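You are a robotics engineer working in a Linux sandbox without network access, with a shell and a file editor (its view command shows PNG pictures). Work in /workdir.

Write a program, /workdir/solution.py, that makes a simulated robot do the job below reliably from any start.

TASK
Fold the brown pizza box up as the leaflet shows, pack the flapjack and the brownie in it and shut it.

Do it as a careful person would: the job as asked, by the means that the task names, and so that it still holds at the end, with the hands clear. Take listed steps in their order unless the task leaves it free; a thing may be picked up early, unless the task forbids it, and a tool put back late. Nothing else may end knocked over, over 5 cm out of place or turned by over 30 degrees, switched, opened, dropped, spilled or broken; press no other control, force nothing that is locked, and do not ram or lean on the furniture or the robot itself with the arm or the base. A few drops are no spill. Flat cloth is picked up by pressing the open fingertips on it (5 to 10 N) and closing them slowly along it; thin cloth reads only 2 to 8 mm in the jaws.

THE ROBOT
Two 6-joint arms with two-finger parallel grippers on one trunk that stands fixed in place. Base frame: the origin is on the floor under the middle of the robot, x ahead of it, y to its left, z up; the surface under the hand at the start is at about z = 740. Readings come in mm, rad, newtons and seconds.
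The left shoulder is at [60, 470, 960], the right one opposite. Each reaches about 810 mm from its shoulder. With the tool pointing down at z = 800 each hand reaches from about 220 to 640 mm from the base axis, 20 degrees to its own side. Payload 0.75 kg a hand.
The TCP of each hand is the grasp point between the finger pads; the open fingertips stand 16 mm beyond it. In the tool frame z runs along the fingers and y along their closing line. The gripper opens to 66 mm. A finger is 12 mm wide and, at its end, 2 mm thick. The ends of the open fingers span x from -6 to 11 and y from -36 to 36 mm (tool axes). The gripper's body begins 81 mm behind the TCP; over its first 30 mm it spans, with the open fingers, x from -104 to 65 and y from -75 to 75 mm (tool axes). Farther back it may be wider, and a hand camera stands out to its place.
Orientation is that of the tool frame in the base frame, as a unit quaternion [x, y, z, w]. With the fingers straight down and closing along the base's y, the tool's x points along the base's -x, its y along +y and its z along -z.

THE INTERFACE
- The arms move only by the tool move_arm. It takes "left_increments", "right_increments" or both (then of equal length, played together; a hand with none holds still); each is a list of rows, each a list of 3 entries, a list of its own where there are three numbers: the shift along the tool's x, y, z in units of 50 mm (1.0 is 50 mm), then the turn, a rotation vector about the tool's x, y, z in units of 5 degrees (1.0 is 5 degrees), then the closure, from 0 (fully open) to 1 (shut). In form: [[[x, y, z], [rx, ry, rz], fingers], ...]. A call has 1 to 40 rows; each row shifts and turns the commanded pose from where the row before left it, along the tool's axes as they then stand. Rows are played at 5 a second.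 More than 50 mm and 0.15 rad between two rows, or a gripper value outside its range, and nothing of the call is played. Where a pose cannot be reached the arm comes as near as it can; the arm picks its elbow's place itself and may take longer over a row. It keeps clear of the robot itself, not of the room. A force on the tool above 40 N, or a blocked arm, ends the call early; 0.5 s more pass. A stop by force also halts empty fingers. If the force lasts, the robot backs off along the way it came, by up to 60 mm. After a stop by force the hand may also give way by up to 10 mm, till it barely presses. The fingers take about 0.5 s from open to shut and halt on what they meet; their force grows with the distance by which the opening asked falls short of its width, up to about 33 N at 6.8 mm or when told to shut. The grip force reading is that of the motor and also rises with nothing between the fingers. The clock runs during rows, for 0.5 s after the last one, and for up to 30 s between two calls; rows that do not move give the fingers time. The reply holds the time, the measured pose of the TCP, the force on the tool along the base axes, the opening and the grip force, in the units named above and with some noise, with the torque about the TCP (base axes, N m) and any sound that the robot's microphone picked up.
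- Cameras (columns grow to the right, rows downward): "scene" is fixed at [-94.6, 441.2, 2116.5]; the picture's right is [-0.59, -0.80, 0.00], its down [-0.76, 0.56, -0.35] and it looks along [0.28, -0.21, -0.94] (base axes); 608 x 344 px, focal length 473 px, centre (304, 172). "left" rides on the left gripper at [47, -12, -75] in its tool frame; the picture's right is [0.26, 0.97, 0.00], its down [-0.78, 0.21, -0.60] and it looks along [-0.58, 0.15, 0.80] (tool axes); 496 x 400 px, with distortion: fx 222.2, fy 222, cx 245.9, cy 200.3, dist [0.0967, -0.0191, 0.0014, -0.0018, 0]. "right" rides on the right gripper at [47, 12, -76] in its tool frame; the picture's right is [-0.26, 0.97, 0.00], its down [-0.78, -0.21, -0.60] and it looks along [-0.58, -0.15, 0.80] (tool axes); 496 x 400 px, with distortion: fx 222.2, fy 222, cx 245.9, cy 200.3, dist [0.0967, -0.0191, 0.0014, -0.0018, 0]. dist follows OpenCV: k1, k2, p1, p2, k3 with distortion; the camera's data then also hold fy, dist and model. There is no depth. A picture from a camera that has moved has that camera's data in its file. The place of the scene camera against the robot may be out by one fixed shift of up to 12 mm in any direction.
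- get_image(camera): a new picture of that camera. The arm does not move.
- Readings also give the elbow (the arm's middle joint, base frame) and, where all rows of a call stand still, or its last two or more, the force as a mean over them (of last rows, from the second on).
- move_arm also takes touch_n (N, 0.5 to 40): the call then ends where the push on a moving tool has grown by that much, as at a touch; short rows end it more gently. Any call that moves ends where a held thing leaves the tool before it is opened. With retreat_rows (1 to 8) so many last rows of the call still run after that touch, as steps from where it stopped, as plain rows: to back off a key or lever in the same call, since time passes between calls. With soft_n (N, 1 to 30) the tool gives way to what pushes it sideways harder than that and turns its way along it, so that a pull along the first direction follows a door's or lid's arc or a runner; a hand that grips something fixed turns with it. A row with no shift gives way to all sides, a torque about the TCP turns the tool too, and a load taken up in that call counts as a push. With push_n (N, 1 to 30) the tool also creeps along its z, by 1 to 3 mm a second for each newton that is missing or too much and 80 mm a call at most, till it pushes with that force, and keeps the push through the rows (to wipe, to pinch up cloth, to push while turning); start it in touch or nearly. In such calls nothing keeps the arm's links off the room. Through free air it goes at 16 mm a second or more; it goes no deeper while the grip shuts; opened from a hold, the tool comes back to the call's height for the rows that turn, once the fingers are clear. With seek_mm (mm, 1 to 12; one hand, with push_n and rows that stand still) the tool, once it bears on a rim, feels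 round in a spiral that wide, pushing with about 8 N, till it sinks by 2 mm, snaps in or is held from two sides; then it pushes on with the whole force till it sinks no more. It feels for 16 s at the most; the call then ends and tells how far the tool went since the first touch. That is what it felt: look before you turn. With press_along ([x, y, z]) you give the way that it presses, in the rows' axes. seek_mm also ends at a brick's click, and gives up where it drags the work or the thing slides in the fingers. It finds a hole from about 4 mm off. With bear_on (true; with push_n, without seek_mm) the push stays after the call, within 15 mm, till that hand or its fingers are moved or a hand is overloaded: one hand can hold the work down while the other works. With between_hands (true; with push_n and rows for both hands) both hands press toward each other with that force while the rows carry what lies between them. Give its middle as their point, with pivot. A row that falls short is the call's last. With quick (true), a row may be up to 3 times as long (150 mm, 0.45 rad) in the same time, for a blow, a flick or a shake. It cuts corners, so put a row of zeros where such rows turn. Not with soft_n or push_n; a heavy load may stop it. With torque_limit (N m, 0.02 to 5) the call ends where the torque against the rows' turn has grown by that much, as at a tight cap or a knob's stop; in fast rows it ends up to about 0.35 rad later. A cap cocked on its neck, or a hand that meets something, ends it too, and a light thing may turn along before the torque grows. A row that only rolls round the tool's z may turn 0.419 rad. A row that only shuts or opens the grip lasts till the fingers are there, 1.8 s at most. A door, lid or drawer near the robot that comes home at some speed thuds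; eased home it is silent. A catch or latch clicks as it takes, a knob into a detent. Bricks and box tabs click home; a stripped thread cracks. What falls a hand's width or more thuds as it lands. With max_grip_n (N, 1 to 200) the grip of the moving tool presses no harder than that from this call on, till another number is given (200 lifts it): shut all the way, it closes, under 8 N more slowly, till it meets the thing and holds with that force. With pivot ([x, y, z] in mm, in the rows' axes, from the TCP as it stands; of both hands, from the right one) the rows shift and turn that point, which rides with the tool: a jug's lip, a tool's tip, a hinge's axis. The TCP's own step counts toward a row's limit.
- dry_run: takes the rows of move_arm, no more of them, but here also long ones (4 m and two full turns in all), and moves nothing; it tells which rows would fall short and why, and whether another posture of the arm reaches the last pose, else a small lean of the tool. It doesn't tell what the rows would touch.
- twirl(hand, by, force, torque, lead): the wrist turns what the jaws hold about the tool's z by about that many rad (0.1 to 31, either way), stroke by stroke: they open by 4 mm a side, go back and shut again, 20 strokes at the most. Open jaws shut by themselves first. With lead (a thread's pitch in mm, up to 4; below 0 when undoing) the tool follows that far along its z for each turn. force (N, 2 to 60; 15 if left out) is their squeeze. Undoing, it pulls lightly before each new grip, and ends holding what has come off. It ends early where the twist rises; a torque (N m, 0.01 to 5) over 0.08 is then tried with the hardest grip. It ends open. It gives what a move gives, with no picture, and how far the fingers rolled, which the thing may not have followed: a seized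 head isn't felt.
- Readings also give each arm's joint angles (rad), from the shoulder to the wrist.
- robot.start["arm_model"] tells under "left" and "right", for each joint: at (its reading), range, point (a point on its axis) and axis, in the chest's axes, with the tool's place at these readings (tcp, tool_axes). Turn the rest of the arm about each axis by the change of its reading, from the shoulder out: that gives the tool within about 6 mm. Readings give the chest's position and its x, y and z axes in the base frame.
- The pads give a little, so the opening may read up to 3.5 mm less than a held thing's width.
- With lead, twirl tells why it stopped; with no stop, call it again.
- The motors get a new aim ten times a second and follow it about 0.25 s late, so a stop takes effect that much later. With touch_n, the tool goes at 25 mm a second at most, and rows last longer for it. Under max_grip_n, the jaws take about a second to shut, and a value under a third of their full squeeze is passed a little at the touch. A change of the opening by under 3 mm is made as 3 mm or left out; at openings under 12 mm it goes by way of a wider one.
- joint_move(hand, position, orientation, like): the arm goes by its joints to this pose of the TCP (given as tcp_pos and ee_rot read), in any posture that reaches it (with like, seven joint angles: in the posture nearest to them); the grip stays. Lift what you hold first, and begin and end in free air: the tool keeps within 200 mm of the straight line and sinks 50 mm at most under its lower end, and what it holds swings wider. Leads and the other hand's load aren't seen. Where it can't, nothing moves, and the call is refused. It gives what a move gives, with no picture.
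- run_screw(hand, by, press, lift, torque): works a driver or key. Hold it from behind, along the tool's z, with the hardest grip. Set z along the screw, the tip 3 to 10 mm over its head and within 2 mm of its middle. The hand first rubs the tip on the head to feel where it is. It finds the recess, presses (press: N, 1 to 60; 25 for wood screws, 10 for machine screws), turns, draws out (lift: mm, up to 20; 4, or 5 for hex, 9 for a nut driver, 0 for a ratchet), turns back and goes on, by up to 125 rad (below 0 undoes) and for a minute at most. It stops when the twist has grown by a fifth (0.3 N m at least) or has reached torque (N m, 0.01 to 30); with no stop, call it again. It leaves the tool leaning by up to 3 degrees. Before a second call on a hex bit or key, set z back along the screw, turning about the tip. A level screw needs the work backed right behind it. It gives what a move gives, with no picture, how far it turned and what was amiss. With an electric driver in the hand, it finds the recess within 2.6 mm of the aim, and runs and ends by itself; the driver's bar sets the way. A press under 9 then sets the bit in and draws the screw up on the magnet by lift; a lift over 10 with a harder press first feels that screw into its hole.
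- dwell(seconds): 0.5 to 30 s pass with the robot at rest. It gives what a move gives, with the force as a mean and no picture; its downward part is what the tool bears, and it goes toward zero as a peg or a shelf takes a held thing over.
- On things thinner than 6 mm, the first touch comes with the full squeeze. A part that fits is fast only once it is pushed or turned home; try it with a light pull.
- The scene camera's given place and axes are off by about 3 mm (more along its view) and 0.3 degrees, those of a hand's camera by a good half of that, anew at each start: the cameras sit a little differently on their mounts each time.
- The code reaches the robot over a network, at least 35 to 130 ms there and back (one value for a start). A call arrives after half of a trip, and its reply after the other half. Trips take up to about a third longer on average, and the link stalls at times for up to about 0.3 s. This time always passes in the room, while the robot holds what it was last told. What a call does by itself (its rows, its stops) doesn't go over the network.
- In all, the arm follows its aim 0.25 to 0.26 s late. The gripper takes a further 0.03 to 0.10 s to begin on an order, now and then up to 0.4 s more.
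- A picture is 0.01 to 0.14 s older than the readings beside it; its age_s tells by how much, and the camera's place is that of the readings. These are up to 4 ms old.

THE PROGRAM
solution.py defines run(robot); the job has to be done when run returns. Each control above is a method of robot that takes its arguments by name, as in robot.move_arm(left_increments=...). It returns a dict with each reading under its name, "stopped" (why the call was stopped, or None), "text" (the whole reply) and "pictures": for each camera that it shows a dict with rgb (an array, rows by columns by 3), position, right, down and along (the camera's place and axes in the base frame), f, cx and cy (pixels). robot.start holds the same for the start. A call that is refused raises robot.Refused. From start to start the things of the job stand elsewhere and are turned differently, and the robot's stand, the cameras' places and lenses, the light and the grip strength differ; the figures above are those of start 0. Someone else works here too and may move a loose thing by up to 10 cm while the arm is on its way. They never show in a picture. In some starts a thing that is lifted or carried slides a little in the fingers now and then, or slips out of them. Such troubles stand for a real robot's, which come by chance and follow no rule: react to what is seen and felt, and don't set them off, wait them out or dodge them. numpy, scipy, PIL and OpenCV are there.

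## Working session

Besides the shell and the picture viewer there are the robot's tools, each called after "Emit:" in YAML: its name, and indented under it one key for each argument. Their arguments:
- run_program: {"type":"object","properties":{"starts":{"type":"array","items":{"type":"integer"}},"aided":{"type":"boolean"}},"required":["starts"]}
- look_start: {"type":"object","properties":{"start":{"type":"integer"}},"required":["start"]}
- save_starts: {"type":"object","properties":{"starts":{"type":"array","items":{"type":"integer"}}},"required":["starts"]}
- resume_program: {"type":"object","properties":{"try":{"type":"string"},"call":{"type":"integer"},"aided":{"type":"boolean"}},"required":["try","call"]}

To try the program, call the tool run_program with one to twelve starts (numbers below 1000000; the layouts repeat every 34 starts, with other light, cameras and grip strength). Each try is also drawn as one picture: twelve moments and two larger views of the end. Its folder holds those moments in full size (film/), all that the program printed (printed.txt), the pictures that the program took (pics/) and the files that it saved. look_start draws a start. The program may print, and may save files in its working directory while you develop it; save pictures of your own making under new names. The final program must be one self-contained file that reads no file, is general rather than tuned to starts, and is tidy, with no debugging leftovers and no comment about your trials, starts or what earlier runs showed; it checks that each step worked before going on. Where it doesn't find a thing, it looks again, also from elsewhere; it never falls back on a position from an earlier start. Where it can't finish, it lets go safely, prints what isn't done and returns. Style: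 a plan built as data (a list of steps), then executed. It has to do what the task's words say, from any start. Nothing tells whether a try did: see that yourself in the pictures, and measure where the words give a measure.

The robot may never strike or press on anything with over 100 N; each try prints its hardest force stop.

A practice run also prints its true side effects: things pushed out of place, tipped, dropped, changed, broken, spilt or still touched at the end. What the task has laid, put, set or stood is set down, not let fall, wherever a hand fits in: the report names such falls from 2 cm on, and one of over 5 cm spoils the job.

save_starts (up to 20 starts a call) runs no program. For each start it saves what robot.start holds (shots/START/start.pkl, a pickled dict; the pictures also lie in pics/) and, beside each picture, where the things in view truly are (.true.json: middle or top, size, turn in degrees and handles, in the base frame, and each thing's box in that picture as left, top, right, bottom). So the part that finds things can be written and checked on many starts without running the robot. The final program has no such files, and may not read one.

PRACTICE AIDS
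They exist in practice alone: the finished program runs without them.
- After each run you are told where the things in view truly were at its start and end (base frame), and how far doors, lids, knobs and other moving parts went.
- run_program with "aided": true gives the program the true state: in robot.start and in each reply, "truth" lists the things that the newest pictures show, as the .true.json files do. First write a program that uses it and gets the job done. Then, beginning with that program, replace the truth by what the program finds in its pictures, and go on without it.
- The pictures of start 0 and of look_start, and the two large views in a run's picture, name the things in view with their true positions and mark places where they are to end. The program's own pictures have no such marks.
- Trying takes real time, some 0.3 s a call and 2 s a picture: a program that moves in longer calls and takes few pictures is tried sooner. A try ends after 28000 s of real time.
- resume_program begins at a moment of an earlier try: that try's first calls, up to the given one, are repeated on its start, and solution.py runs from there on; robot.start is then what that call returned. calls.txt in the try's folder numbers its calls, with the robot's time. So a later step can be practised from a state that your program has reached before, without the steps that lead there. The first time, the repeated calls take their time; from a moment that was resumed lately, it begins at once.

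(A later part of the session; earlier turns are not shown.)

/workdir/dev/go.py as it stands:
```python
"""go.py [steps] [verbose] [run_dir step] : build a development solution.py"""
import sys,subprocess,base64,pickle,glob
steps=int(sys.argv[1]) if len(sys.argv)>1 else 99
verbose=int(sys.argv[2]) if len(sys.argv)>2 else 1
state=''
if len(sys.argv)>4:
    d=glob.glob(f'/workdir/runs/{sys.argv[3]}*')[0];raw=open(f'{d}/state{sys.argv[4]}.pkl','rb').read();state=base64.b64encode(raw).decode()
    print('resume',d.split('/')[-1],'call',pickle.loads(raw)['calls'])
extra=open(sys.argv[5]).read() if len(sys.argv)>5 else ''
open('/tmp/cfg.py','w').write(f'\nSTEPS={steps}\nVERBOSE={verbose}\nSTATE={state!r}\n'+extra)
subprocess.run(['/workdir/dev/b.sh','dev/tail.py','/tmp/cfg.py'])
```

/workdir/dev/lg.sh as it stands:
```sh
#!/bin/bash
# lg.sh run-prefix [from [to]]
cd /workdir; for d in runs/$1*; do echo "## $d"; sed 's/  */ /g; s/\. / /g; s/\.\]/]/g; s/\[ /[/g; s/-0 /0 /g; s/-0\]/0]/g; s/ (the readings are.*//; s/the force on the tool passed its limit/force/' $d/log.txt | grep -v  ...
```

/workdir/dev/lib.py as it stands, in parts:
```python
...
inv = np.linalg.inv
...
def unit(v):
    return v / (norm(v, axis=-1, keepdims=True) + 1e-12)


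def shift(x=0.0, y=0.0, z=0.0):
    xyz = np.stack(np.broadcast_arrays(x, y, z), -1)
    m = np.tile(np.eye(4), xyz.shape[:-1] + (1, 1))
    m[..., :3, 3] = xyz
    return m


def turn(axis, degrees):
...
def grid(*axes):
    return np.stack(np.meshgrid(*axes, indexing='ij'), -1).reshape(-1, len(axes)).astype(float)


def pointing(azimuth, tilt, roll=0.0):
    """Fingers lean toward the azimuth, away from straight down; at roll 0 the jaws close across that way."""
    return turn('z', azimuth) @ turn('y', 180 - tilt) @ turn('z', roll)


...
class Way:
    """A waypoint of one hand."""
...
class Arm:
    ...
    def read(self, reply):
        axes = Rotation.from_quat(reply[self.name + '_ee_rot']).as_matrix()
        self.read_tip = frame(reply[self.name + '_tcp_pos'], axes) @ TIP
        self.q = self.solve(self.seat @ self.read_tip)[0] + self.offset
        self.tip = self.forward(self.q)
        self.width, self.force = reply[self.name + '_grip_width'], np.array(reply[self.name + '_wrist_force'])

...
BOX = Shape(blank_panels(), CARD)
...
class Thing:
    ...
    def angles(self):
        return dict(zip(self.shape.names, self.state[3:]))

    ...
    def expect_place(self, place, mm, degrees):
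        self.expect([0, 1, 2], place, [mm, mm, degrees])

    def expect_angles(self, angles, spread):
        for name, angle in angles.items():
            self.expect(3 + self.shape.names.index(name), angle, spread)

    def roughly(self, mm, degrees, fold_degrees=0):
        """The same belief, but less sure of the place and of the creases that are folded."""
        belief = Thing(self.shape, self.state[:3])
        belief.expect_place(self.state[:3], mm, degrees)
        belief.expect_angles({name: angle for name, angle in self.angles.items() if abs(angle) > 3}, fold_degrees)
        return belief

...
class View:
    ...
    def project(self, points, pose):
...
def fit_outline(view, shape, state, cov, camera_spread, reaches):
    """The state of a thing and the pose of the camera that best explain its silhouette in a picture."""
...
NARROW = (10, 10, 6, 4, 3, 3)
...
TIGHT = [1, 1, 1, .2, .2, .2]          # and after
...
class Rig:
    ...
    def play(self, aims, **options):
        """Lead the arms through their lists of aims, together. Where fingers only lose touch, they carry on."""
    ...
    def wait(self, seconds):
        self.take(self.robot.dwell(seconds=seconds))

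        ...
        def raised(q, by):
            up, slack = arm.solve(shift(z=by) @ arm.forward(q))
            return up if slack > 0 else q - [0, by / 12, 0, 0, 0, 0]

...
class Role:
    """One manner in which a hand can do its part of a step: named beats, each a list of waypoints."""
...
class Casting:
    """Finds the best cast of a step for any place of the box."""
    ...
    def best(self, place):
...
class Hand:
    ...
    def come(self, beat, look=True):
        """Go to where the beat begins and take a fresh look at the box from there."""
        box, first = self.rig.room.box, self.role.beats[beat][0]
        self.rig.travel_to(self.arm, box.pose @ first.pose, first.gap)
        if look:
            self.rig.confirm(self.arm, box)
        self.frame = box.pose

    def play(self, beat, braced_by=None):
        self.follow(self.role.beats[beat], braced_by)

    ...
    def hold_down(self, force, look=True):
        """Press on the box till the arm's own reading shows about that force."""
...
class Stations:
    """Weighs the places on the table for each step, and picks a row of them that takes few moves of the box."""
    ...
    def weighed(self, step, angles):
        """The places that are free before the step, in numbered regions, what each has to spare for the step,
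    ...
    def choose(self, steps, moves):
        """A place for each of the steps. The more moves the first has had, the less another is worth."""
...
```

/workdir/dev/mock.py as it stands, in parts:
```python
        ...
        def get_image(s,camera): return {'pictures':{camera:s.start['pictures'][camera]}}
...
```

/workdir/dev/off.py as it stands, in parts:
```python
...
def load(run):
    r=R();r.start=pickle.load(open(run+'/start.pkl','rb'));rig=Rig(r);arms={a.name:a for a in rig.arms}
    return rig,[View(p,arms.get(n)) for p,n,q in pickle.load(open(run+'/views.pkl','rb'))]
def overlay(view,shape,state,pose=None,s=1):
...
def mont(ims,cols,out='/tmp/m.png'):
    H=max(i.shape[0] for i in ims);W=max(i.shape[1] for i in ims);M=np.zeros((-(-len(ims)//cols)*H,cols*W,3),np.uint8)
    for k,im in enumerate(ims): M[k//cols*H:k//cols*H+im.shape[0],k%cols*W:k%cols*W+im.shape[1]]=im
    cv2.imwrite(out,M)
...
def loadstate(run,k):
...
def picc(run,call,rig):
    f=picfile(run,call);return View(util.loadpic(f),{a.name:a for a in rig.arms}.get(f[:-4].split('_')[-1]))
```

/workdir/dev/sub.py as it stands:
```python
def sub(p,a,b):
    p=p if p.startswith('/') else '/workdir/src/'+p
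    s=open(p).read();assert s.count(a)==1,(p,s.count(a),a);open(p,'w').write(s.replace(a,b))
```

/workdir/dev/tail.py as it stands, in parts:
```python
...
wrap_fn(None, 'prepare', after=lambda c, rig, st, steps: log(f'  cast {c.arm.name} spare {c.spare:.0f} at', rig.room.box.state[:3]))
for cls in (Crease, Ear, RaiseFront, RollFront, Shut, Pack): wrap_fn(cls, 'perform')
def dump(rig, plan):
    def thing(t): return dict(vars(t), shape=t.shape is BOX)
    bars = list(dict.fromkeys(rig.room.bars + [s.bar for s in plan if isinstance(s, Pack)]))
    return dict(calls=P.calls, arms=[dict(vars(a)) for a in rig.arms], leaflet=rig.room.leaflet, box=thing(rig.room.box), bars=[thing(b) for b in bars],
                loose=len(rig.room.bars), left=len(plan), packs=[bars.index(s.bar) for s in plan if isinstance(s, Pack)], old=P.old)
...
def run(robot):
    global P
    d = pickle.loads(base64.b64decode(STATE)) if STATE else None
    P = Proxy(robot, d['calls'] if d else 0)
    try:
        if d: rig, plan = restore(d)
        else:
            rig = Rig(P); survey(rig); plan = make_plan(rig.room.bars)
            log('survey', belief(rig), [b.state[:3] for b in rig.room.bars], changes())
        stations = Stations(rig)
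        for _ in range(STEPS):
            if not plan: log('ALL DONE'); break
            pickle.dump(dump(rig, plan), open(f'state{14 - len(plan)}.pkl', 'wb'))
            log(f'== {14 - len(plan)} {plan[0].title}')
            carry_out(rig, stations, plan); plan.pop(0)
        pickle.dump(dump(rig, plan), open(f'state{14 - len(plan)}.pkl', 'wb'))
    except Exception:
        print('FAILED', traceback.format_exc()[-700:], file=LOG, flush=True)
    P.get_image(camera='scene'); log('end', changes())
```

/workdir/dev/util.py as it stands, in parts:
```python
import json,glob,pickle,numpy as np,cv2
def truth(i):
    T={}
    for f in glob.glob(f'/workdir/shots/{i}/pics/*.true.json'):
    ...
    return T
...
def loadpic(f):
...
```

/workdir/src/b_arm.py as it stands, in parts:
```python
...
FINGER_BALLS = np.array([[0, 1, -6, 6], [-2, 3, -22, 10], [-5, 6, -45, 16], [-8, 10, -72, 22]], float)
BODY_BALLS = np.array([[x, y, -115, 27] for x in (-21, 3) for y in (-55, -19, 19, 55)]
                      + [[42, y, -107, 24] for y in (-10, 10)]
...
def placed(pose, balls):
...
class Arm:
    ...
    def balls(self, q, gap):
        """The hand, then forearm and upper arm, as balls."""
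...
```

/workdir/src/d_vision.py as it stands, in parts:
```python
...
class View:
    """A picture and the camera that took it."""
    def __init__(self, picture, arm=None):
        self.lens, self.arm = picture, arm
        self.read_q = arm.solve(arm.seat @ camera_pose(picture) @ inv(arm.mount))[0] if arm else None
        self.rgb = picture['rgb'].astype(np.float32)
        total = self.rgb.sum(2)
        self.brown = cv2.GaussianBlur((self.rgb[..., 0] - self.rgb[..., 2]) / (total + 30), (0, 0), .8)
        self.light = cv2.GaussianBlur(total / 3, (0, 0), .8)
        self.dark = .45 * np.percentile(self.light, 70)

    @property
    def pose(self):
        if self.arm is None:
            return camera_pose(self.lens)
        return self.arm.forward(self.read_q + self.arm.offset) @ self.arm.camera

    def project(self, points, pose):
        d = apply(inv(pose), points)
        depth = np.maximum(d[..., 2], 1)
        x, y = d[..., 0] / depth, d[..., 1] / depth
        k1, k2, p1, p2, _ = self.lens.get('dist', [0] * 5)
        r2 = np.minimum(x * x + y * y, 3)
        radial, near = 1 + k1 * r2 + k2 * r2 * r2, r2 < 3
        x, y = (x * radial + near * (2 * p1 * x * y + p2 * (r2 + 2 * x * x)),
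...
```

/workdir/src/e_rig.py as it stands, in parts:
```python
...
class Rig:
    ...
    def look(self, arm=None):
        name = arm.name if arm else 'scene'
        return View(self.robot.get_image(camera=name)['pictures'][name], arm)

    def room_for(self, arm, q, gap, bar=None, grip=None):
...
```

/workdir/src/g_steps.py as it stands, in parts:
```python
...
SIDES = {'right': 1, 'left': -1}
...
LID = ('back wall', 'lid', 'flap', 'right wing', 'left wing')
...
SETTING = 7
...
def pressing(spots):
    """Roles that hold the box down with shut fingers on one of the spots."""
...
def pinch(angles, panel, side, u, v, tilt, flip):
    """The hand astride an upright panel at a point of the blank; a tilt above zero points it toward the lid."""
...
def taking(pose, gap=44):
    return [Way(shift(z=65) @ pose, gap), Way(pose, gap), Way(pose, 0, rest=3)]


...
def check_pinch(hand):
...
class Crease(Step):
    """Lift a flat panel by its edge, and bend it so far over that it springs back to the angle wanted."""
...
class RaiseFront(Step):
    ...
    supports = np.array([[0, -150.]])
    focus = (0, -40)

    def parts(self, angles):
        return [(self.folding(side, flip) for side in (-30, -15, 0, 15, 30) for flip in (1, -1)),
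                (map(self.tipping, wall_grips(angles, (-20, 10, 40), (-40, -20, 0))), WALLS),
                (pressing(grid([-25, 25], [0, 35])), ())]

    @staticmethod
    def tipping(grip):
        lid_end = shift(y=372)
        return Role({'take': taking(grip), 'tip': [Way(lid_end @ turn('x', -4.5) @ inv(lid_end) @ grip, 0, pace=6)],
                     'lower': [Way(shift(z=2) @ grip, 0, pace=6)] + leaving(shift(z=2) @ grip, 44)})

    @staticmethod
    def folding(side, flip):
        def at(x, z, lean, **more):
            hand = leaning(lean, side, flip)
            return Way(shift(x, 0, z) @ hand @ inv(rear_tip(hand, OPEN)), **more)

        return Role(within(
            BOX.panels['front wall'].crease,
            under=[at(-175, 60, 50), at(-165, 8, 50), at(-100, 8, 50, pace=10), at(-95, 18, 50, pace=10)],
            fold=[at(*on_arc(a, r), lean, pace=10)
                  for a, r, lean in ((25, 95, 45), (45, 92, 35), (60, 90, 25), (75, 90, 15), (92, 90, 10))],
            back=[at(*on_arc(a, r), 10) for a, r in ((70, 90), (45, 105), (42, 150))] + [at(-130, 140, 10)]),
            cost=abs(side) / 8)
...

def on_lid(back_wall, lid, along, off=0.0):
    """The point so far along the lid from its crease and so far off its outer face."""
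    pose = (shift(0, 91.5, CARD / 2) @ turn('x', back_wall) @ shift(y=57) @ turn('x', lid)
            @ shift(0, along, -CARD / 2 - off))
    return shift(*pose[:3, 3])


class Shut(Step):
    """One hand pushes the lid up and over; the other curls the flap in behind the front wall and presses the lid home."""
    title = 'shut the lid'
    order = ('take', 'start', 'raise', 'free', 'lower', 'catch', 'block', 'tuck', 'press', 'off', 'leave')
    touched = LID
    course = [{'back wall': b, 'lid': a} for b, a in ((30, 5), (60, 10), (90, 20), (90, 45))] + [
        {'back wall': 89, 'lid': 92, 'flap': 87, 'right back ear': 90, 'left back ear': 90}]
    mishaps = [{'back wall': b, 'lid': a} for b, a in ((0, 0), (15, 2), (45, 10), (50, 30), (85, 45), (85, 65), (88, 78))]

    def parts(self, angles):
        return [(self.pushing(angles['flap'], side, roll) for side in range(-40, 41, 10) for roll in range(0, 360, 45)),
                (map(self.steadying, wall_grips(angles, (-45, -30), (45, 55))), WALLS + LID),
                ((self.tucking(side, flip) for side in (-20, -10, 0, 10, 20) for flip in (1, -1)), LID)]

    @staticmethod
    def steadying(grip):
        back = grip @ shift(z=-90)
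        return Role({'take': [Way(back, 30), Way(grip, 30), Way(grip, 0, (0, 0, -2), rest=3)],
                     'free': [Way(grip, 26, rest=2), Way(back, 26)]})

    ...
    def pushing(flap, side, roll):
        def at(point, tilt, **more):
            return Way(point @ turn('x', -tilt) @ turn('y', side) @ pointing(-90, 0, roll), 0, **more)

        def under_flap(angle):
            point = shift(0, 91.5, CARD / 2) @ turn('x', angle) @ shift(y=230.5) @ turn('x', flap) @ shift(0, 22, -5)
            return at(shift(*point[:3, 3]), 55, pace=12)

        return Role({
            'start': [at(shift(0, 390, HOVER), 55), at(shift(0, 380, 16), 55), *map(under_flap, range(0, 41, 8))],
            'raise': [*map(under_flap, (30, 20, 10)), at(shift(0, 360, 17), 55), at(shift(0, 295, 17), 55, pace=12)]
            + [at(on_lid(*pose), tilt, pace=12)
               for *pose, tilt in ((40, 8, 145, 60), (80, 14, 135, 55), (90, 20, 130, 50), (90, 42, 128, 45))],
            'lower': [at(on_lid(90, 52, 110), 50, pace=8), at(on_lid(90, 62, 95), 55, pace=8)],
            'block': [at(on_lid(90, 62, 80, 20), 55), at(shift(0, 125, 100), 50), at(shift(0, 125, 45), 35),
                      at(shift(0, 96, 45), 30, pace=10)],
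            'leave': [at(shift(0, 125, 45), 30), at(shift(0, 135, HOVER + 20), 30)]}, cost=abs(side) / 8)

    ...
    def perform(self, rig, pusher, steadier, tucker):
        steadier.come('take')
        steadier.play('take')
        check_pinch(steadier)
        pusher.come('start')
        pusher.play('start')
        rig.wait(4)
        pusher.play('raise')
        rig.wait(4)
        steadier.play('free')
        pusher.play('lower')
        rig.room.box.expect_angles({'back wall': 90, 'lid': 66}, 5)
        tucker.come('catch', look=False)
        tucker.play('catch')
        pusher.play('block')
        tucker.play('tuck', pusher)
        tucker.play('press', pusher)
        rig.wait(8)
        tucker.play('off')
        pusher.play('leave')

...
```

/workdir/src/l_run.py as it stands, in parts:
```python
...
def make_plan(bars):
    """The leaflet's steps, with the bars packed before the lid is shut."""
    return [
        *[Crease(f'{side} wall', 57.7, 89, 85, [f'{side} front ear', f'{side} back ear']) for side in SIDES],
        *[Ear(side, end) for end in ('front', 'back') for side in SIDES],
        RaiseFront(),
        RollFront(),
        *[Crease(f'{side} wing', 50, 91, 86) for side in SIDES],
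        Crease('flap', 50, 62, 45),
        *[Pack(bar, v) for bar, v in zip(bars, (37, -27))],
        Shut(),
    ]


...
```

```bash
cd /workdir; cat > /tmp/a.py <<'EOF'
from sub import sub
sub('g_steps.py',"Way(pose, gap), Way(pose, 0, rest=3)]","Way(pose, gap, rest=1), Way(pose, 0, rest=3)]")
sub('g_steps.py',"Way(grip, 30), Way(grip, 0, (0, 0, -2), rest=3)]","Way(grip, 30, rest=2), Way(grip, 0, (0, 0, -2), rest=3)]")
sub('g_steps.py','''def on_lid(back_wall''','''class RaiseLid(Step):
    """Pinch a wing and swing the lid up about the back wall's crease, so that it stays partly raised."""
    title = 'raise the lid'
    order = ('hold', 'take', 'swing', 'back', 'let go')
    touched = LID
    peak, rest = 72, 38
    course = [{'back wall': a, 'lid': a / 12} for a in (peak, rest)]
    mishaps = [{'back wall': a, 'lid': 0} for a in (0, 18)]
    focus = (0, 150)

    def parts(self, angles):
        return [(itertools.starmap(self.swinging, itertools.product(
            [angles], SIDES, (215, 245, 275), (-45, -30, -15), (1, -1))), (pressing(grid([-30, 30], [-20, 25])), ())]

    def swinging(self, angles, side, v, tilt, flip):
        def at(angle):
            return pinch({'back wall': angle, 'lid': angle / 12, wing: 90}, wing, SIDES[side], 82 + 29, v, tilt, flip)

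        wing, start = f'{side} wing', angles['back wall']
        free = at(self.rest - 4)
        return Role({'take': taking(at(start)),
                     'swing': [Way(at(a), 0, pace=12) for a in np.linspace(start, self.peak, 10)[1:]],
                     'back': [Way(at(a), 0) for a in np.linspace(self.peak, self.rest - 4, 5)[1:]]
                     + [Way(free, 30, rest=2), Way(free @ shift(z=-70), 30)]}, abs(tilt + 30) / 10)

    def perform(self, rig, hand, holder):
        holder.hold_down(20)
        hand.come('take')
        hand.play('take')
        check_pinch(hand)
        hand.play('swing')
        rig.wait(SETTING)
        hand.play('back')
        holder.play('let go')

    def done(self, rig):
        return rig.room.box.angles['back wall'] > 24


def on_lid(back_wall''')
s=open('src/g_steps.py').read()
a=s.index('    @staticmethod\n    def pushing(');b=s.index("            'lower': [at(on_lid(90, 52")
s=s[:a]+'''    @staticmethod
    def pushing(back_wall, lid, side, roll):
        def at(point, tilt, **more):
            return Way(point @ turn('x', -tilt) @ turn('y', side) @ pointing(-90, 0, roll), 0, **more)

        stages = [(b, max(a, lid), along, tilt) for b, a, along, tilt in
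                  ((45, 8, 145, 60), (62, 11, 140, 58), (80, 14, 135, 55), (90, 20, 130, 50), (90, 42, 128, 45)) if b > back_wall]
        return Role({
            'raise': [at(on_lid(back_wall, lid, stages[0][2], 45), stages[0][3])]
            + [at(on_lid(*pose), tilt, pace=12) for *pose, tilt in stages],
'''+s[b:]
open('src/g_steps.py','w').write(s)
sub('g_steps.py',"[(self.pushing(angles['flap'], side, roll) for side in range(-40, 41, 10) for roll in range(0, 360, 45)),",
"[(self.pushing(min(angles['back wall'], 88), angles['lid'], side, roll)\n                 for side in range(-40, 41, 10) for roll in range(0, 360, 45)),")
sub('g_steps.py',"""        pusher.come('start')
        pusher.play('start')
        rig.wait(4)
""","""        pusher.come('raise')
""")
sub('g_steps.py',"order = ('take', 'start', 'raise',","order = ('take', 'raise',")
sub('g_steps.py',"((30, 5), (60, 10), (90, 20), (90, 45))","((60, 10), (90, 20), (90, 45))")
sub('g_steps.py',"((0, 0), (15, 2), (45, 10), (50, 30), (85, 45), (85, 65), (88, 78))","((38, 3), (50, 15), (52, 35), (55, 55), (85, 45), (85, 65), (88, 78))")
sub('l_run.py',"        Crease('flap', 50, 62, 45),\n","        Crease('flap', 50, 62, 45),\n        RaiseLid(),\n")
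s=open('dev/tail.py').read().replace('14 - len','15 - len').replace('RollFront, Shut','RollFront, RaiseLid, Shut');open('dev/tail.py','w').write(s)
EOF
./py /tmp/a.py
cat > /tmp/fix.py <<'EOF'
import pickle,sys,glob
# old states lack the RaiseLid step
for f in glob.glob('runs/05[45]_*/state*.pkl'):
    d=pickle.load(open(f,'rb'));k=int(f.split('state')[1][:-4])
    if k<=11 and d['left']==14-k: d['left']+=1;pickle.dump(d,open(f,'wb'))
EOF
./py /tmp/fix.py; python3 dev/go.py 99 1 055 11; cat > /tmp/a.py <<'EOF'
from off import *
rig,plan=loadstate('055',11)
print([s.title for s in plan])
st=Stations(rig);t=time.time();row=st.choose(plan,0);print(row,time.time()-t)
ang=rig.room.box.angles
for s,p in zip(plan,row):
    print(s.title,Casting(rig,s,ang).best(p).spare,(st.weighed(s,ang)[1]>2).sum(),(st.weighed(s,ang)[1]>12).sum());ang=ang|s.course[-1]
EOF
./py /tmp/a.py
```

```text
resume 055_start12 call 370Traceback (most recent call last):
  File "/tmp/a.py", line 1, in <module>
    from off import *
  File "/workdir/dev/off.py", line 4, in <module>
    from lib import *
  File "/workdir/dev/lib.py", line 1510
    [angles], SIDES, (215, 245, 275), (-45, -30, -15), (1, -1))), (pressing(grid([-30, 30], [-20, 25])), ())]
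                                                                                                            ^
SyntaxError: closing parenthesis ']' does not match opening parenthesis '(' on line 1509
```

```bash
cd /workdir; cat > /tmp/b.py <<'EOF'
from sub import sub
sub('g_steps.py',"""        return [(itertools.starmap(self.swinging, itertools.product(
            [angles], SIDES, (215, 245, 275), (-45, -30, -15), (1, -1))), (pressing(grid([-30, 30], [-20, 25])), ())]""",
"""        grips = itertools.product(SIDES, (215, 245, 275), (-45, -30, -15), (1, -1))
        return [(self.swinging(angles, *grip) for grip in grips), (pressing(grid([-30, 30], [-20, 25])), ())]""")
EOF
./py /tmp/b.py; python3 dev/go.py 99 1 055 11; ./py /tmp/a.py
```

```text
resume 055_start12 call 370
['raise the lid', 'pack a bar', 'pack a bar', 'shut the lid']
[array([400. , -30. ,  -7.7]), array([400. , -30. ,  -7.7]), array([400. , -30. ,  -7.7]), array([400. , -30. ,  -7.7])] 20.66065788269043
raise the lid 16.336743292570645 176 107
pack a bar 16.915395359624217 2113 1706
pack a bar 11.396450891355775 2200 0
shut the lid 7.775846464640772 545 0
```

Emit:
resume_program:
  try: "055_start12"
  call: 370
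  aided: true

```text
start 12: the program ran to its end; ended at 1442 s after 131 calls; force stops 0; side effects: none; picture: runs/060_start12/film.png
truly, at the start (base frame, mm): brown pizza box middle [330.0, 9.0, 741.0], turned 0.0 degrees; flapjack middle [257.0, -355.0, 748.0], turned -143.0 degrees; brown pizza box inside top [330.0, 11.0, 743.0], turned 0.0 degrees; brownie middle [443.0, -264.0, 748.0], turned -76.0 degrees; brown pizza box back wall middle [329.0, 129.0, 741.0], turned to -0.0 degrees (shut 90.0, open 0.0); brown pizza box right side middle [445.0, 10.0, 741.0], turned to -0.0 degrees (shut 90.0, open 0.0); brown pizza box right back ear middle [444.0, 127.0, 741.0], turned to 0.0 degrees (shut 90.0, open 0.0); brown pizza box left side middle [214.0, 9.0, 741.0], turned to 0.0 degrees (shut 90.0, open 0.0); brown pizza box left back ear middle [214.0, 126.0, 741.0], turned to 0.0 degrees (shut 90.0, open 0.0); brown pizza box front wall middle [330.0, -111.0, 741.0], turned to -0.0 degrees (shut 90.0, open 0.0); brown pizza box lid middle [329.0, 244.0, 741.0], turned to 0.0 degrees (shut 90.0, open 0.0); brown pizza box right front ear middle [445.0, -108.0, 741.0], turned to -0.0 degrees (shut 90.0, open 0.0); brown pizza box wall top middle [330.0, -143.0, 741.0], turned to -0.0 degrees (shut 90.0, open 0.0); brown pizza box right lid wing middle [433.0, 248.0, 741.0], turned to 0.0 degrees (shut 90.0, open 0.0); brown pizza box left front ear middle [215.0, -109.0, 741.0], turned to -0.0 degrees (shut 90.0, open 0.0); brown pizza box left lid wing middle [224.0, 248.0, 741.0], turned to 0.0 degrees (shut 90.0, open 0.0)
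truly, at the end (base frame, mm): brown pizza box middle [411.0, -16.0, 741.0], turned -10.0 degrees; flapjack middle [409.0, -41.0, 751.0], turned 79.0 degrees; brown pizza box inside top [411.0, -14.0, 743.0], turned -10.0 degrees; brownie middle [423.0, 22.0, 751.0], turned -100.0 degrees; brown pizza box lid flap middle [401.0, -73.0, 918.0], turned to 1.1 degrees (shut 90.0, open 0.0)
truly, parts that move: brown pizza box back wall turns from 90 (shut) to 0 (open) degrees: -0 at the start, -3.3 to 90.4 on the way, 82.9 at the end; brown pizza box right side turns from 90 (shut) to 0 (open) degrees: -0 at the start, -0 to 90.2 on the way, 88.7 at the end; brown pizza box right back ear turns from 90 (shut) to 0 (open) degrees: 0 at the start, 0 to 90.1 on the way, 89 at the end; brown pizza box left side turns from 90 (shut) to 0 (open) degrees: 0 at the start, 0 to 89.9 on the way, 89.7 at the end; brown pizza box left back ear turns from 90 (shut) to 0 (open) degrees: 0 at the start, 0 to 90 on the way, 89.2 at the end; brown pizza box front wall turns from 90 (shut) to 0 (open) degrees: -0 at the start, -0 to 89.7 on the way, 89.6 at the end; brown pizza box lid turns from 90 (shut) to 0 (open) degrees: 0 at the start, -6.1 to 91.3 on the way, 59.5 at the end; brown pizza box right front ear turns from 90 (shut) to 0 (open) degrees: -0 at the start, -0 to -0 on the way, -0 at the end
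raise the lid: a thing is not where it was
shut the lid: a thing is not where it was
shut the lid: a thing is not where it was
shut the lid: a thing is not where it was
```

```bash
cd /workdir; dev/lg.sh 060
```

```text
## runs/060_start12
[370 1063s] == 11 raise the lid
[370 1063s] slide [305 -88 0] -> [400 -30 -8]
[371 1089s] sync right [-3 -6 -6 1 0 0]
[372 1089s] r confirm err [-4 1 1] rb:94/89 WT:63/80 
[373 1092s] r take lag[-4 -1 -3] F[2 2 -1] w2 LID=0 y=-89
[376 1097s] r leave lag[0 -2 -3] F[0 1 -1] w30 x=409 y=-31 yaw=-9
[376 1097s] slid to [400 -30 -8] 
[380 1108s] inspect err [-6 1 0] rb:93/89 WT:63/80 rw:94/96 | 
[380 1108s] cast left spare 16 at [403 -30 -8]
[382 1115s] TROUBLE in confirm: a thing is not where it was 
[386 1126s] inspect err [-4 1 1] rb:93/89 WT:63/80 | 
[386 1126s] cast left spare 14 at [405 -30 -8]
[387 1131s] sync right [-1 6 -6 0 0 -1]
[389 1131s] r confirm err [-7 1 0] rb:93/89 WT:63/80 
[390 1134s] r hold lag[-2 -4 -2] F[-3 -6 23] w0 
[391 1136s] held F[-6 -6 21] load[0 0 -10] 
[394 1140s] l confirm err [-3 0 1] rb:93/89 WT:63/80 
[395 1144s] l take lag[1 1 2] F[-3 3 4] w2 lw=91
[396 1148s] l swing lag[0 -1 -1] F[-5 7 -2] w2 BW=76 LID=2 x=410
[398 1159s] l back lag[2 -2 1] F[0 0 -2] w30 BW=29 LID=-1 y=-29
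[399 1162s] r let go lag[1 -2 -1] F[0 1 -1] w0 
[404 1176s] inspect err [-4 0 1] rb:93/89 WT:63/80 | 
[404 1176s] == 12 pack a bar
[404 1176s] cast right spare 17 at [406 -29 -9]
[406 1182s] r confirm [624 -334 -60] 
[408 1183s] r confirm [624 -334 -60] 
[411 1190s] took w43.9 f5.8 by=-332 bz=782
[417 1211s] laid lb=85 bx=422 by=9 bz=751 byaw=-100
[421 1226s] inspect err [-6 1 0] rb:93/89 lb:90/85 WT:63/80 | 
[421 1226s] == 13 pack a bar
[421 1226s] cast right spare 11 at [404 -28 -9]
[424 1230s] r confirm [252 -355 38] 
[426 1231s] r confirm [251 -355 38] 
[429 1238s] took w50.9 f2.8 fz=782
[435 1254s] laid fx=408 fy=-53 fz=751 fyaw=80
[439 1269s] inspect err [-6 1 0] rb:93/89 lb:90/85 WT:62/80 | 
[439 1269s] == 14 shut the lid
[439 1269s] cast left spare 9 at [405 -27 -9]
[441 1275s] r confirm err [-6 2 0] rb:93/89 lb:90/85 WT:62/80 
[442 1278s] r take lag[2 2 2] F[-3 -3 4] w2 IW=98 x=413 fx=410 bx=424
[445 1283s] l confirm err [-4 -1 1] rb:93/89 lb:90/85 WT:62/81 
[446 1290s] l raise lag[3 4 2] F[-2 3 1] w0 lb=90 BW=90 LID=41
[448 1297s] r free lag[1 0 -1] F[2 1 -1] w26 x=409 y=-26 yaw=-11 fx=407 fy=-51 fyaw=78 bx=422 by=11
[449 1299s] l lower lag[-1 1 3] F[1 0 3] w0 LID=63
[451 1306s] r catch lag[-3 0 -3] F[0 0 2] w66 BW=88 LID=68 FL=0 x=406 yaw=-13 fx=403 bx=420 byaw=-103
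[452 1310s] l block lag[1 5 1] F[-3 3 0] w0 BW=90 LID=66 y=-29 fy=-54 by=8
[453 1313s] r tuck lag[-3 3 -3] F[-2 -2 1] w66 LID=79 FL=-27 x=404 y=-34 fx=401 fy=-58 bx=418 by=5
[454 1314s] r press lag[-4 1 0] F[2 0 8] w66 LID=90 FL=-40
[456 1325s] r off lag[-1 0 1] F[0 1 0] w66 BW=86 LID=64 FL=-6 y=-35
[457 1326s] l leave lag[-1 0 1] F[0 0 -1] w0 BW=85 LID=66 by=3
[463 1343s] inspect err [-5 7 1] rb:93/89 WT:62/81 BW:90/83 LID:54/60 FL:63/-6 lw:88/91 | LID=60
[463 1343s] cast left spare 9 at [399 -28 -12]
[466 1348s] r confirm err [-6 1 1] rb:93/89 WT:62/81 BW:90/83 LID:54/60 FL:63/-6 lw:88/91 
[467 1352s] r take lag[3 1 3] F[-2 -4 7] w2 FL=0 x=408 y=-26 yaw=-11 fx=406 fy=-50 bx=421 by=13 byaw=-101
[469 1356s] TROUBLE in confirm: a thing is not where it was 
[475 1375s] inspect err [-6 2 0] rb:93/89 WT:62/81 FL:63/0 lw:87/91 | 
[475 1375s] cast left spare 9 at [403 -23 -10]
[478 1381s] r confirm err [-7 -1 0] rb:93/89 WT:62/81 FL:63/0 lw:87/91 
[479 1384s] r take lag[2 -1 3] F[-2 -4 6] w2 x=411 y=-20 fx=409 fy=-45 fyaw=80 by=18
[481 1389s] TROUBLE in confirm: a thing is not where it was bx=423
[485 1404s] sync right [2 -9 3 0 0 0]
[487 1408s] inspect err [-6 3 0] rb:93/89 WT:62/81 BW:86/83 LID:58/60 FL:63/1 lw:86/91 | 
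[487 1408s] cast left spare 9 at [405 -17 -9]
[491 1415s] r confirm err [-8 -4 0] rb:93/89 WT:62/81 BW:86/83 LID:58/60 FL:63/1 lw:86/91 
[492 1418s] r take lag[2 2 1] F[0 -3 7] w2 x=413 y=-17 fx=411 fy=-43 by=21 byaw=-99
[494 1423s] TROUBLE in confirm: a thing is not where it was 
[500 1442s] inspect err [-6 3 0] rb:93/89 WT:62/81 BW:85/83 FL:62/1 lw:85/91 | BW=83 x=411 fx=409 fy=-41
FAILED Traceback (most recent call last):
 File "solution.py", line 2328, in run
 carry_out(rig, stations, plan); plan.pop(0)
 ~~~~~~~~~^^^^^^^^^^^^^^^^^^^^^
 File "solution.py", line 2204, in carry_out
 raise Trouble(f'could not {step.title}')
<run_path>.Trouble: could not shut the lid

[501 1442s] end 
```

```bash
cd /workdir; cat > /tmp/a.py <<'EOF'
from off import *
rig,plan=loadstate('060',12)
box=rig.room.box;box.expect_angles({'back wall':0,'lid':0},1);box.expect_place([403,-30,-8],1,1)
ims=[]
for c in (382,388):
    v=picc('060',c,rig);b=box.roughly(4,1.5,6);f=fit_outline(v,BOX,b.state,b.cov,TIGHT,NARROW);print(f.hits,f.due,f.state)
    ims+=[overlay(v,BOX,f.state,f.camera,1.5)]
ims.append(cv2.resize(np.dstack([np.clip(v.brown*600+60,0,255)]*3).astype(np.uint8),None,fx=1.5,fy=1.5))
mont(ims,3)
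EOF
./py /tmp/a.py
```

```text
32 79 [402.8 -30.   -8.   -0.   88.8  63.   99.    0.    0.   63.   91.9  96.2  93.4  90.   89.3  89.3  90.   90. ]
69 71 [401.7 -30.3  -8.2   0.   89.   60.9  99.    0.   -0.   63.   90.6  96.7  92.8  90.   89.1  89.3  90.   90. ]
```

View /tmp/m.png

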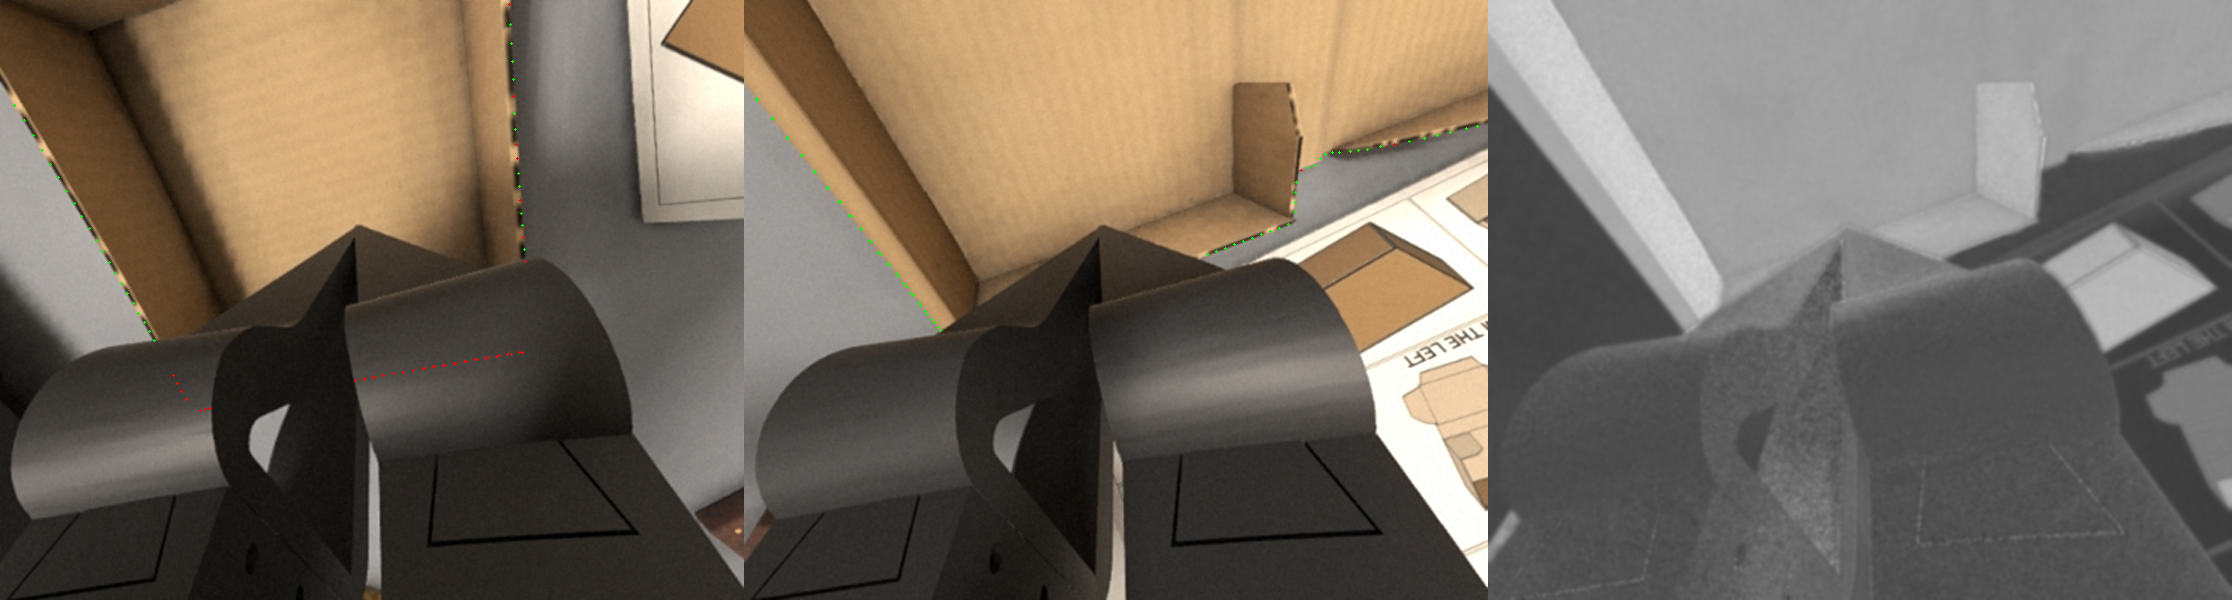

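```bash
cd /workdir; cat > /tmp/a.py <<'EOF'
from off import *
rig,plan=loadstate('060',12)
ims=[]
F=np.array([[6,-1,1],[6,4,1],[-6,-1,1],[-6,4,1],[9,-1,-50],[9,20,-50],[-25,-1,-50],[-25,20,-50]],float)
G=np.array([[14,-1,-52],[14,26,-55],[-30,-1,-52],[-30,26,-55],[14,-1,-90],[14,45,-90],[-35,-1,-90],[-35,45,-90]],float)
for c,gap in ((382,0),(405,66),(444,0),(393,44)):
    v=picc('060',c,rig);im=v.rgb.astype(np.uint8)[:,:,::-1].copy();im=np.clip(im*1.0+30,0,255).astype(np.uint8)
    for s in (1,-1):
        for P in (F,G):
            p=v.project((P+[0,gap/2,0])*[1,s,1],v.arm.camera);cv2.polylines(im,[cv2.convexHull(p.astype(np.int32))],True,(0,255,0),1)
    ims.append(im)
mont(ims,4)
EOF
./py /tmp/a.py
```

```text
Traceback (most recent call last):
  File "/tmp/a.py", line 7, in <module>
    v=picc('060',c,rig);im=v.rgb.astype(np.uint8)[:,:,::-1].copy();im=np.clip(im*1.0+30,0,255).astype(np.uint8)
  File "/workdir/dev/off.py", line 72, in picc
    f=picfile(run,call);return View(util.loadpic(f),{a.name:a for a in rig.arms}.get(f[:-4].split('_')[-1]))
  File "/workdir/dev/off.py", line 70, in picfile
    return files[-(len(calls)-calls.index(call))]
                              ~~~~~~~~~~~^^^^^^
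ValueError: 405 is not in list
```

View /tmp/m.png

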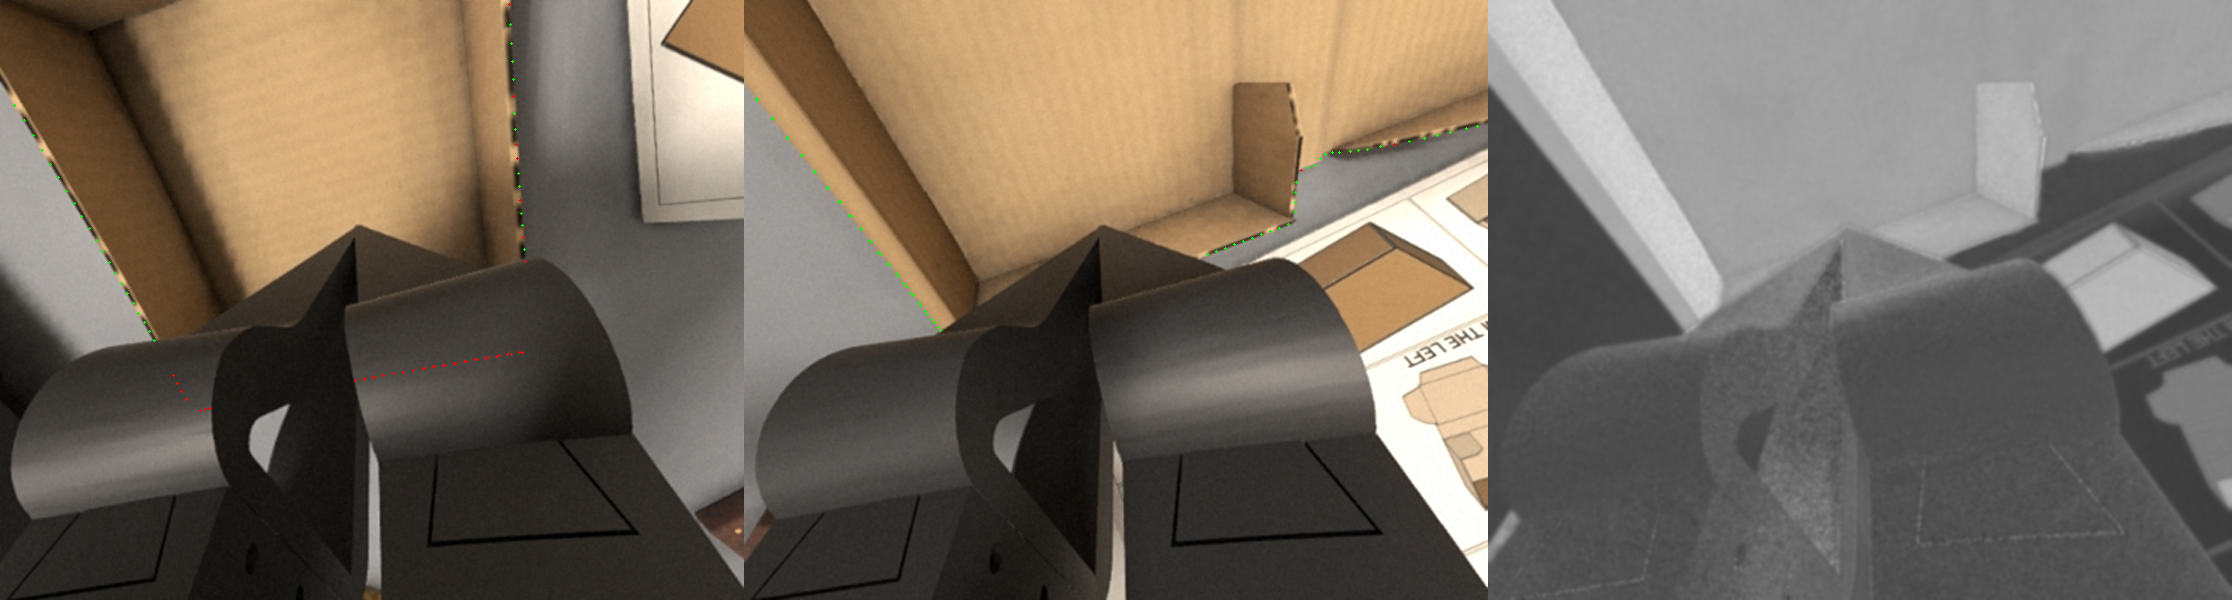

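```bash
cd /workdir; sed -i 's/(405,66)/(406,66)/' /tmp/a.py; ./py /tmp/a.py && echo ok
```

```text
ok
```

View /tmp/m.png

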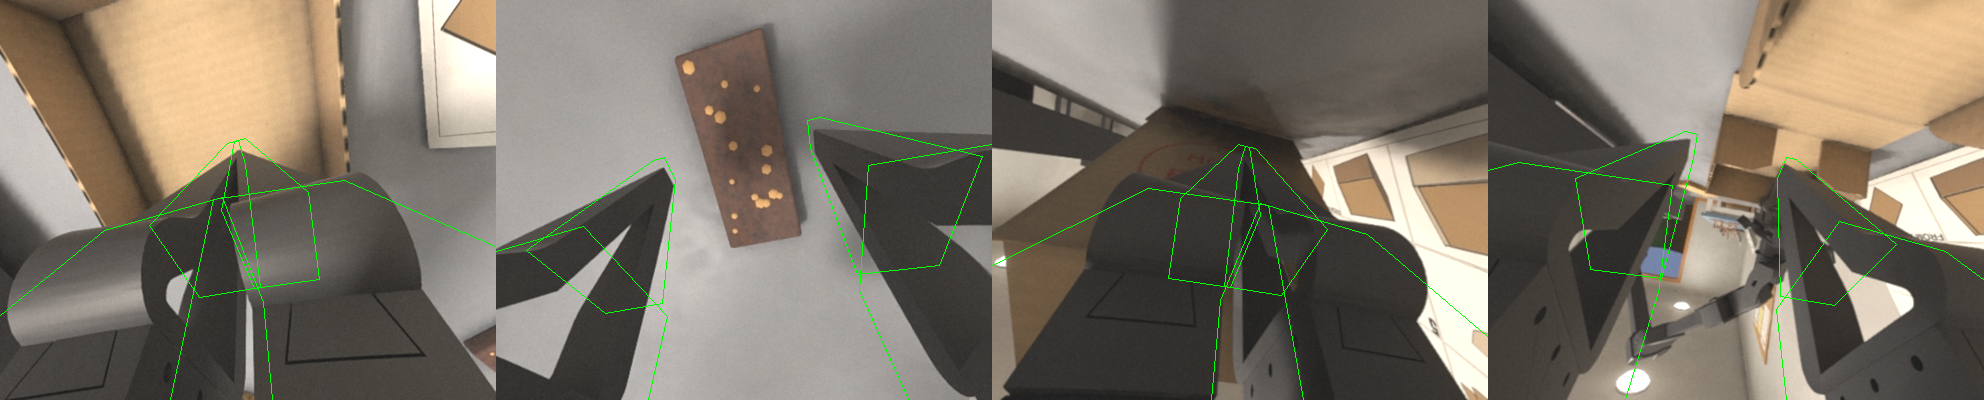

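```bash
cd /workdir; cat > /tmp/a.py <<'EOF'
from sub import sub
sub('d_vision.py',"""        self.dark = .45 * np.percentile(self.light, 70)
""","""        self.dark = .45 * np.percentile(self.light, 70)
        for side in (1, -1) if arm else ():
            self.hide((FINGER_CORNERS + [0, arm.width / 2, 0]) * [1, side, 1], arm.mount)

    def hide(self, corners, pose):
        \"\"\"Black out what lies behind a body with these corners.\"\"\"
        for image in (self.light, self.brown):
            cv2.fillConvexPoly(image, cv2.convexHull(self.project(corners, pose).astype(np.int32)), 0)

    def hide_balls(self, balls):
        around = unit(grid(*[(-1, 0, 1)] * 3))
        for ball in placed(inv(self.pose), balls):
            if ball[2] > 1.5 * ball[3]:
                self.hide(ball[:3] + ball[3] * around, np.eye(4))
""")
sub('b_arm.py',"""BODY_BALLS =""","""FINGER_CORNERS = np.array([[6, -1, 1], [6, 4, 1], [-6, -1, 1], [19, 28, -55], [14, 45, -90], [-35, -1, -90],
                           [-35, 45, -90]], float)
BODY_BALLS =""")
sub('e_rig.py',"""        return View(self.robot.get_image(camera=name)['pictures'][name], arm)
""","""        view = View(self.robot.get_image(camera=name)['pictures'][name], arm)
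        for other in self.arms:
            if other is not arm:
                view.hide_balls(other.balls(other.q, other.width))
        return view
""")
sub('g_steps.py',"""        back = grip @ shift(z=-90)
        return Role({'take': [Way(back, 30), Way(grip, 30, rest=2), Way(grip, 0, (0, 0, -2), rest=3)],
                     'free': [Way(grip, 26, rest=2), Way(back, 26)]})""","""        return Role({'take': [Way(grip @ shift(z=-90), 30), Way(grip, 30, rest=2), Way(grip, 0, (0, 0, -2), rest=3)],
                     'free': [Way(grip, 26, rest=2), Way(grip @ shift(z=-145), 26)]})""")
sub('g_steps.py',"pusher.come('raise')","pusher.come('raise', look=False)")
sub('g_steps.py',"free = at(self.rest - 4)","free = at(self.rest)")
sub('g_steps.py',"np.linspace(self.peak, self.rest - 4, 5)","np.linspace(self.peak, self.rest, 5)")
EOF
./py /tmp/a.py; python3 dev/go.py 99 1 060 14; cat > /tmp/a.py <<'EOF'
from off import *
rig,plan=loadstate('060',14)
step=plan[0];ang=rig.room.box.angles
c=Casting(rig,step,ang);b=c.best(rig.room.box.state[:3]);print(b.spare,b.arm.name,[r.cost for r in b.roles])
print(c.lead.room.max(),[p.room.max() for p in c.helps],[x.max() for x in c.between])
EOF
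./py /tmp/a.py
```

```text
resume 060_start12 call 439
8.610731995718055 left [0.0, 0, 2.5]
25.0 [np.float64(25.0), np.float64(11.599571055079995)] [np.float64(101.70973585791276), np.float64(34.3691411928029)]
```

Emit:
resume_program:
  try: "060_start12"
  call: 439
  aided: true

```text
start 12: the program ran to its end; ended at 1463 s after 57 calls; force stops 0; side effects: none; picture: runs/061_start12/film.png
truly, at the start (base frame, mm): brown pizza box middle [330.0, 9.0, 741.0], turned 0.0 degrees; flapjack middle [257.0, -355.0, 748.0], turned -143.0 degrees; brown pizza box inside top [330.0, 11.0, 743.0], turned 0.0 degrees; brownie middle [443.0, -264.0, 748.0], turned -76.0 degrees; brown pizza box back wall middle [329.0, 129.0, 741.0], turned to -0.0 degrees (shut 90.0, open 0.0); brown pizza box right side middle [445.0, 10.0, 741.0], turned to -0.0 degrees (shut 90.0, open 0.0); brown pizza box right back ear middle [444.0, 127.0, 741.0], turned to 0.0 degrees (shut 90.0, open 0.0); brown pizza box left side middle [214.0, 9.0, 741.0], turned to 0.0 degrees (shut 90.0, open 0.0); brown pizza box left back ear middle [214.0, 126.0, 741.0], turned to 0.0 degrees (shut 90.0, open 0.0); brown pizza box front wall middle [330.0, -111.0, 741.0], turned to -0.0 degrees (shut 90.0, open 0.0); brown pizza box lid middle [329.0, 244.0, 741.0], turned to 0.0 degrees (shut 90.0, open 0.0); brown pizza box right front ear middle [445.0, -108.0, 741.0], turned to -0.0 degrees (shut 90.0, open 0.0); brown pizza box wall top middle [330.0, -143.0, 741.0], turned to -0.0 degrees (shut 90.0, open 0.0); brown pizza box right lid wing middle [433.0, 248.0, 741.0], turned to 0.0 degrees (shut 90.0, open 0.0); brown pizza box left front ear middle [215.0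, -109.0, 741.0], turned to -0.0 degrees (shut 90.0, open 0.0); brown pizza box left lid wing middle [224.0, 248.0, 741.0], turned to 0.0 degrees (shut 90.0, open 0.0)
truly, at the end (base frame, mm): brown pizza box middle [398.0, -75.0, 741.0], turned -17.0 degrees
truly, parts that move: brown pizza box back wall turns from 90 (shut) to 0 (open) degrees: -0 at the start, -0 to 90.4 on the way, 87.9 at the end; brown pizza box right side turns from 90 (shut) to 0 (open) degrees: -0 at the start, -0 to 90.1 on the way, 89.7 at the end; brown pizza box right back ear turns from 90 (shut) to 0 (open) degrees: 0 at the start, 0 to 90.1 on the way, 89.5 at the end; brown pizza box left side turns from 90 (shut) to 0 (open) degrees: 0 at the start, 0 to 89.9 on the way, 89.7 at the end; brown pizza box left back ear turns from 90 (shut) to 0 (open) degrees: 0 at the start, 0 to 90 on the way, 89.5 at the end; brown pizza box front wall turns from 90 (shut) to 0 (open) degrees: -0 at the start, -0 to 89.6 on the way, 89.6 at the end; brown pizza box lid turns from 90 (shut) to 0 (open) degrees: 0 at the start, -1.1 to 94.4 on the way, 94.3 at the end; brown pizza box right front ear turns from 90 (shut) to 0 (open) degrees: -0 at the start, -0 to -0 on the way, -0 at the end
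shut the lid: a thing is not where it was
shut the lid: a thing is not where it was
```

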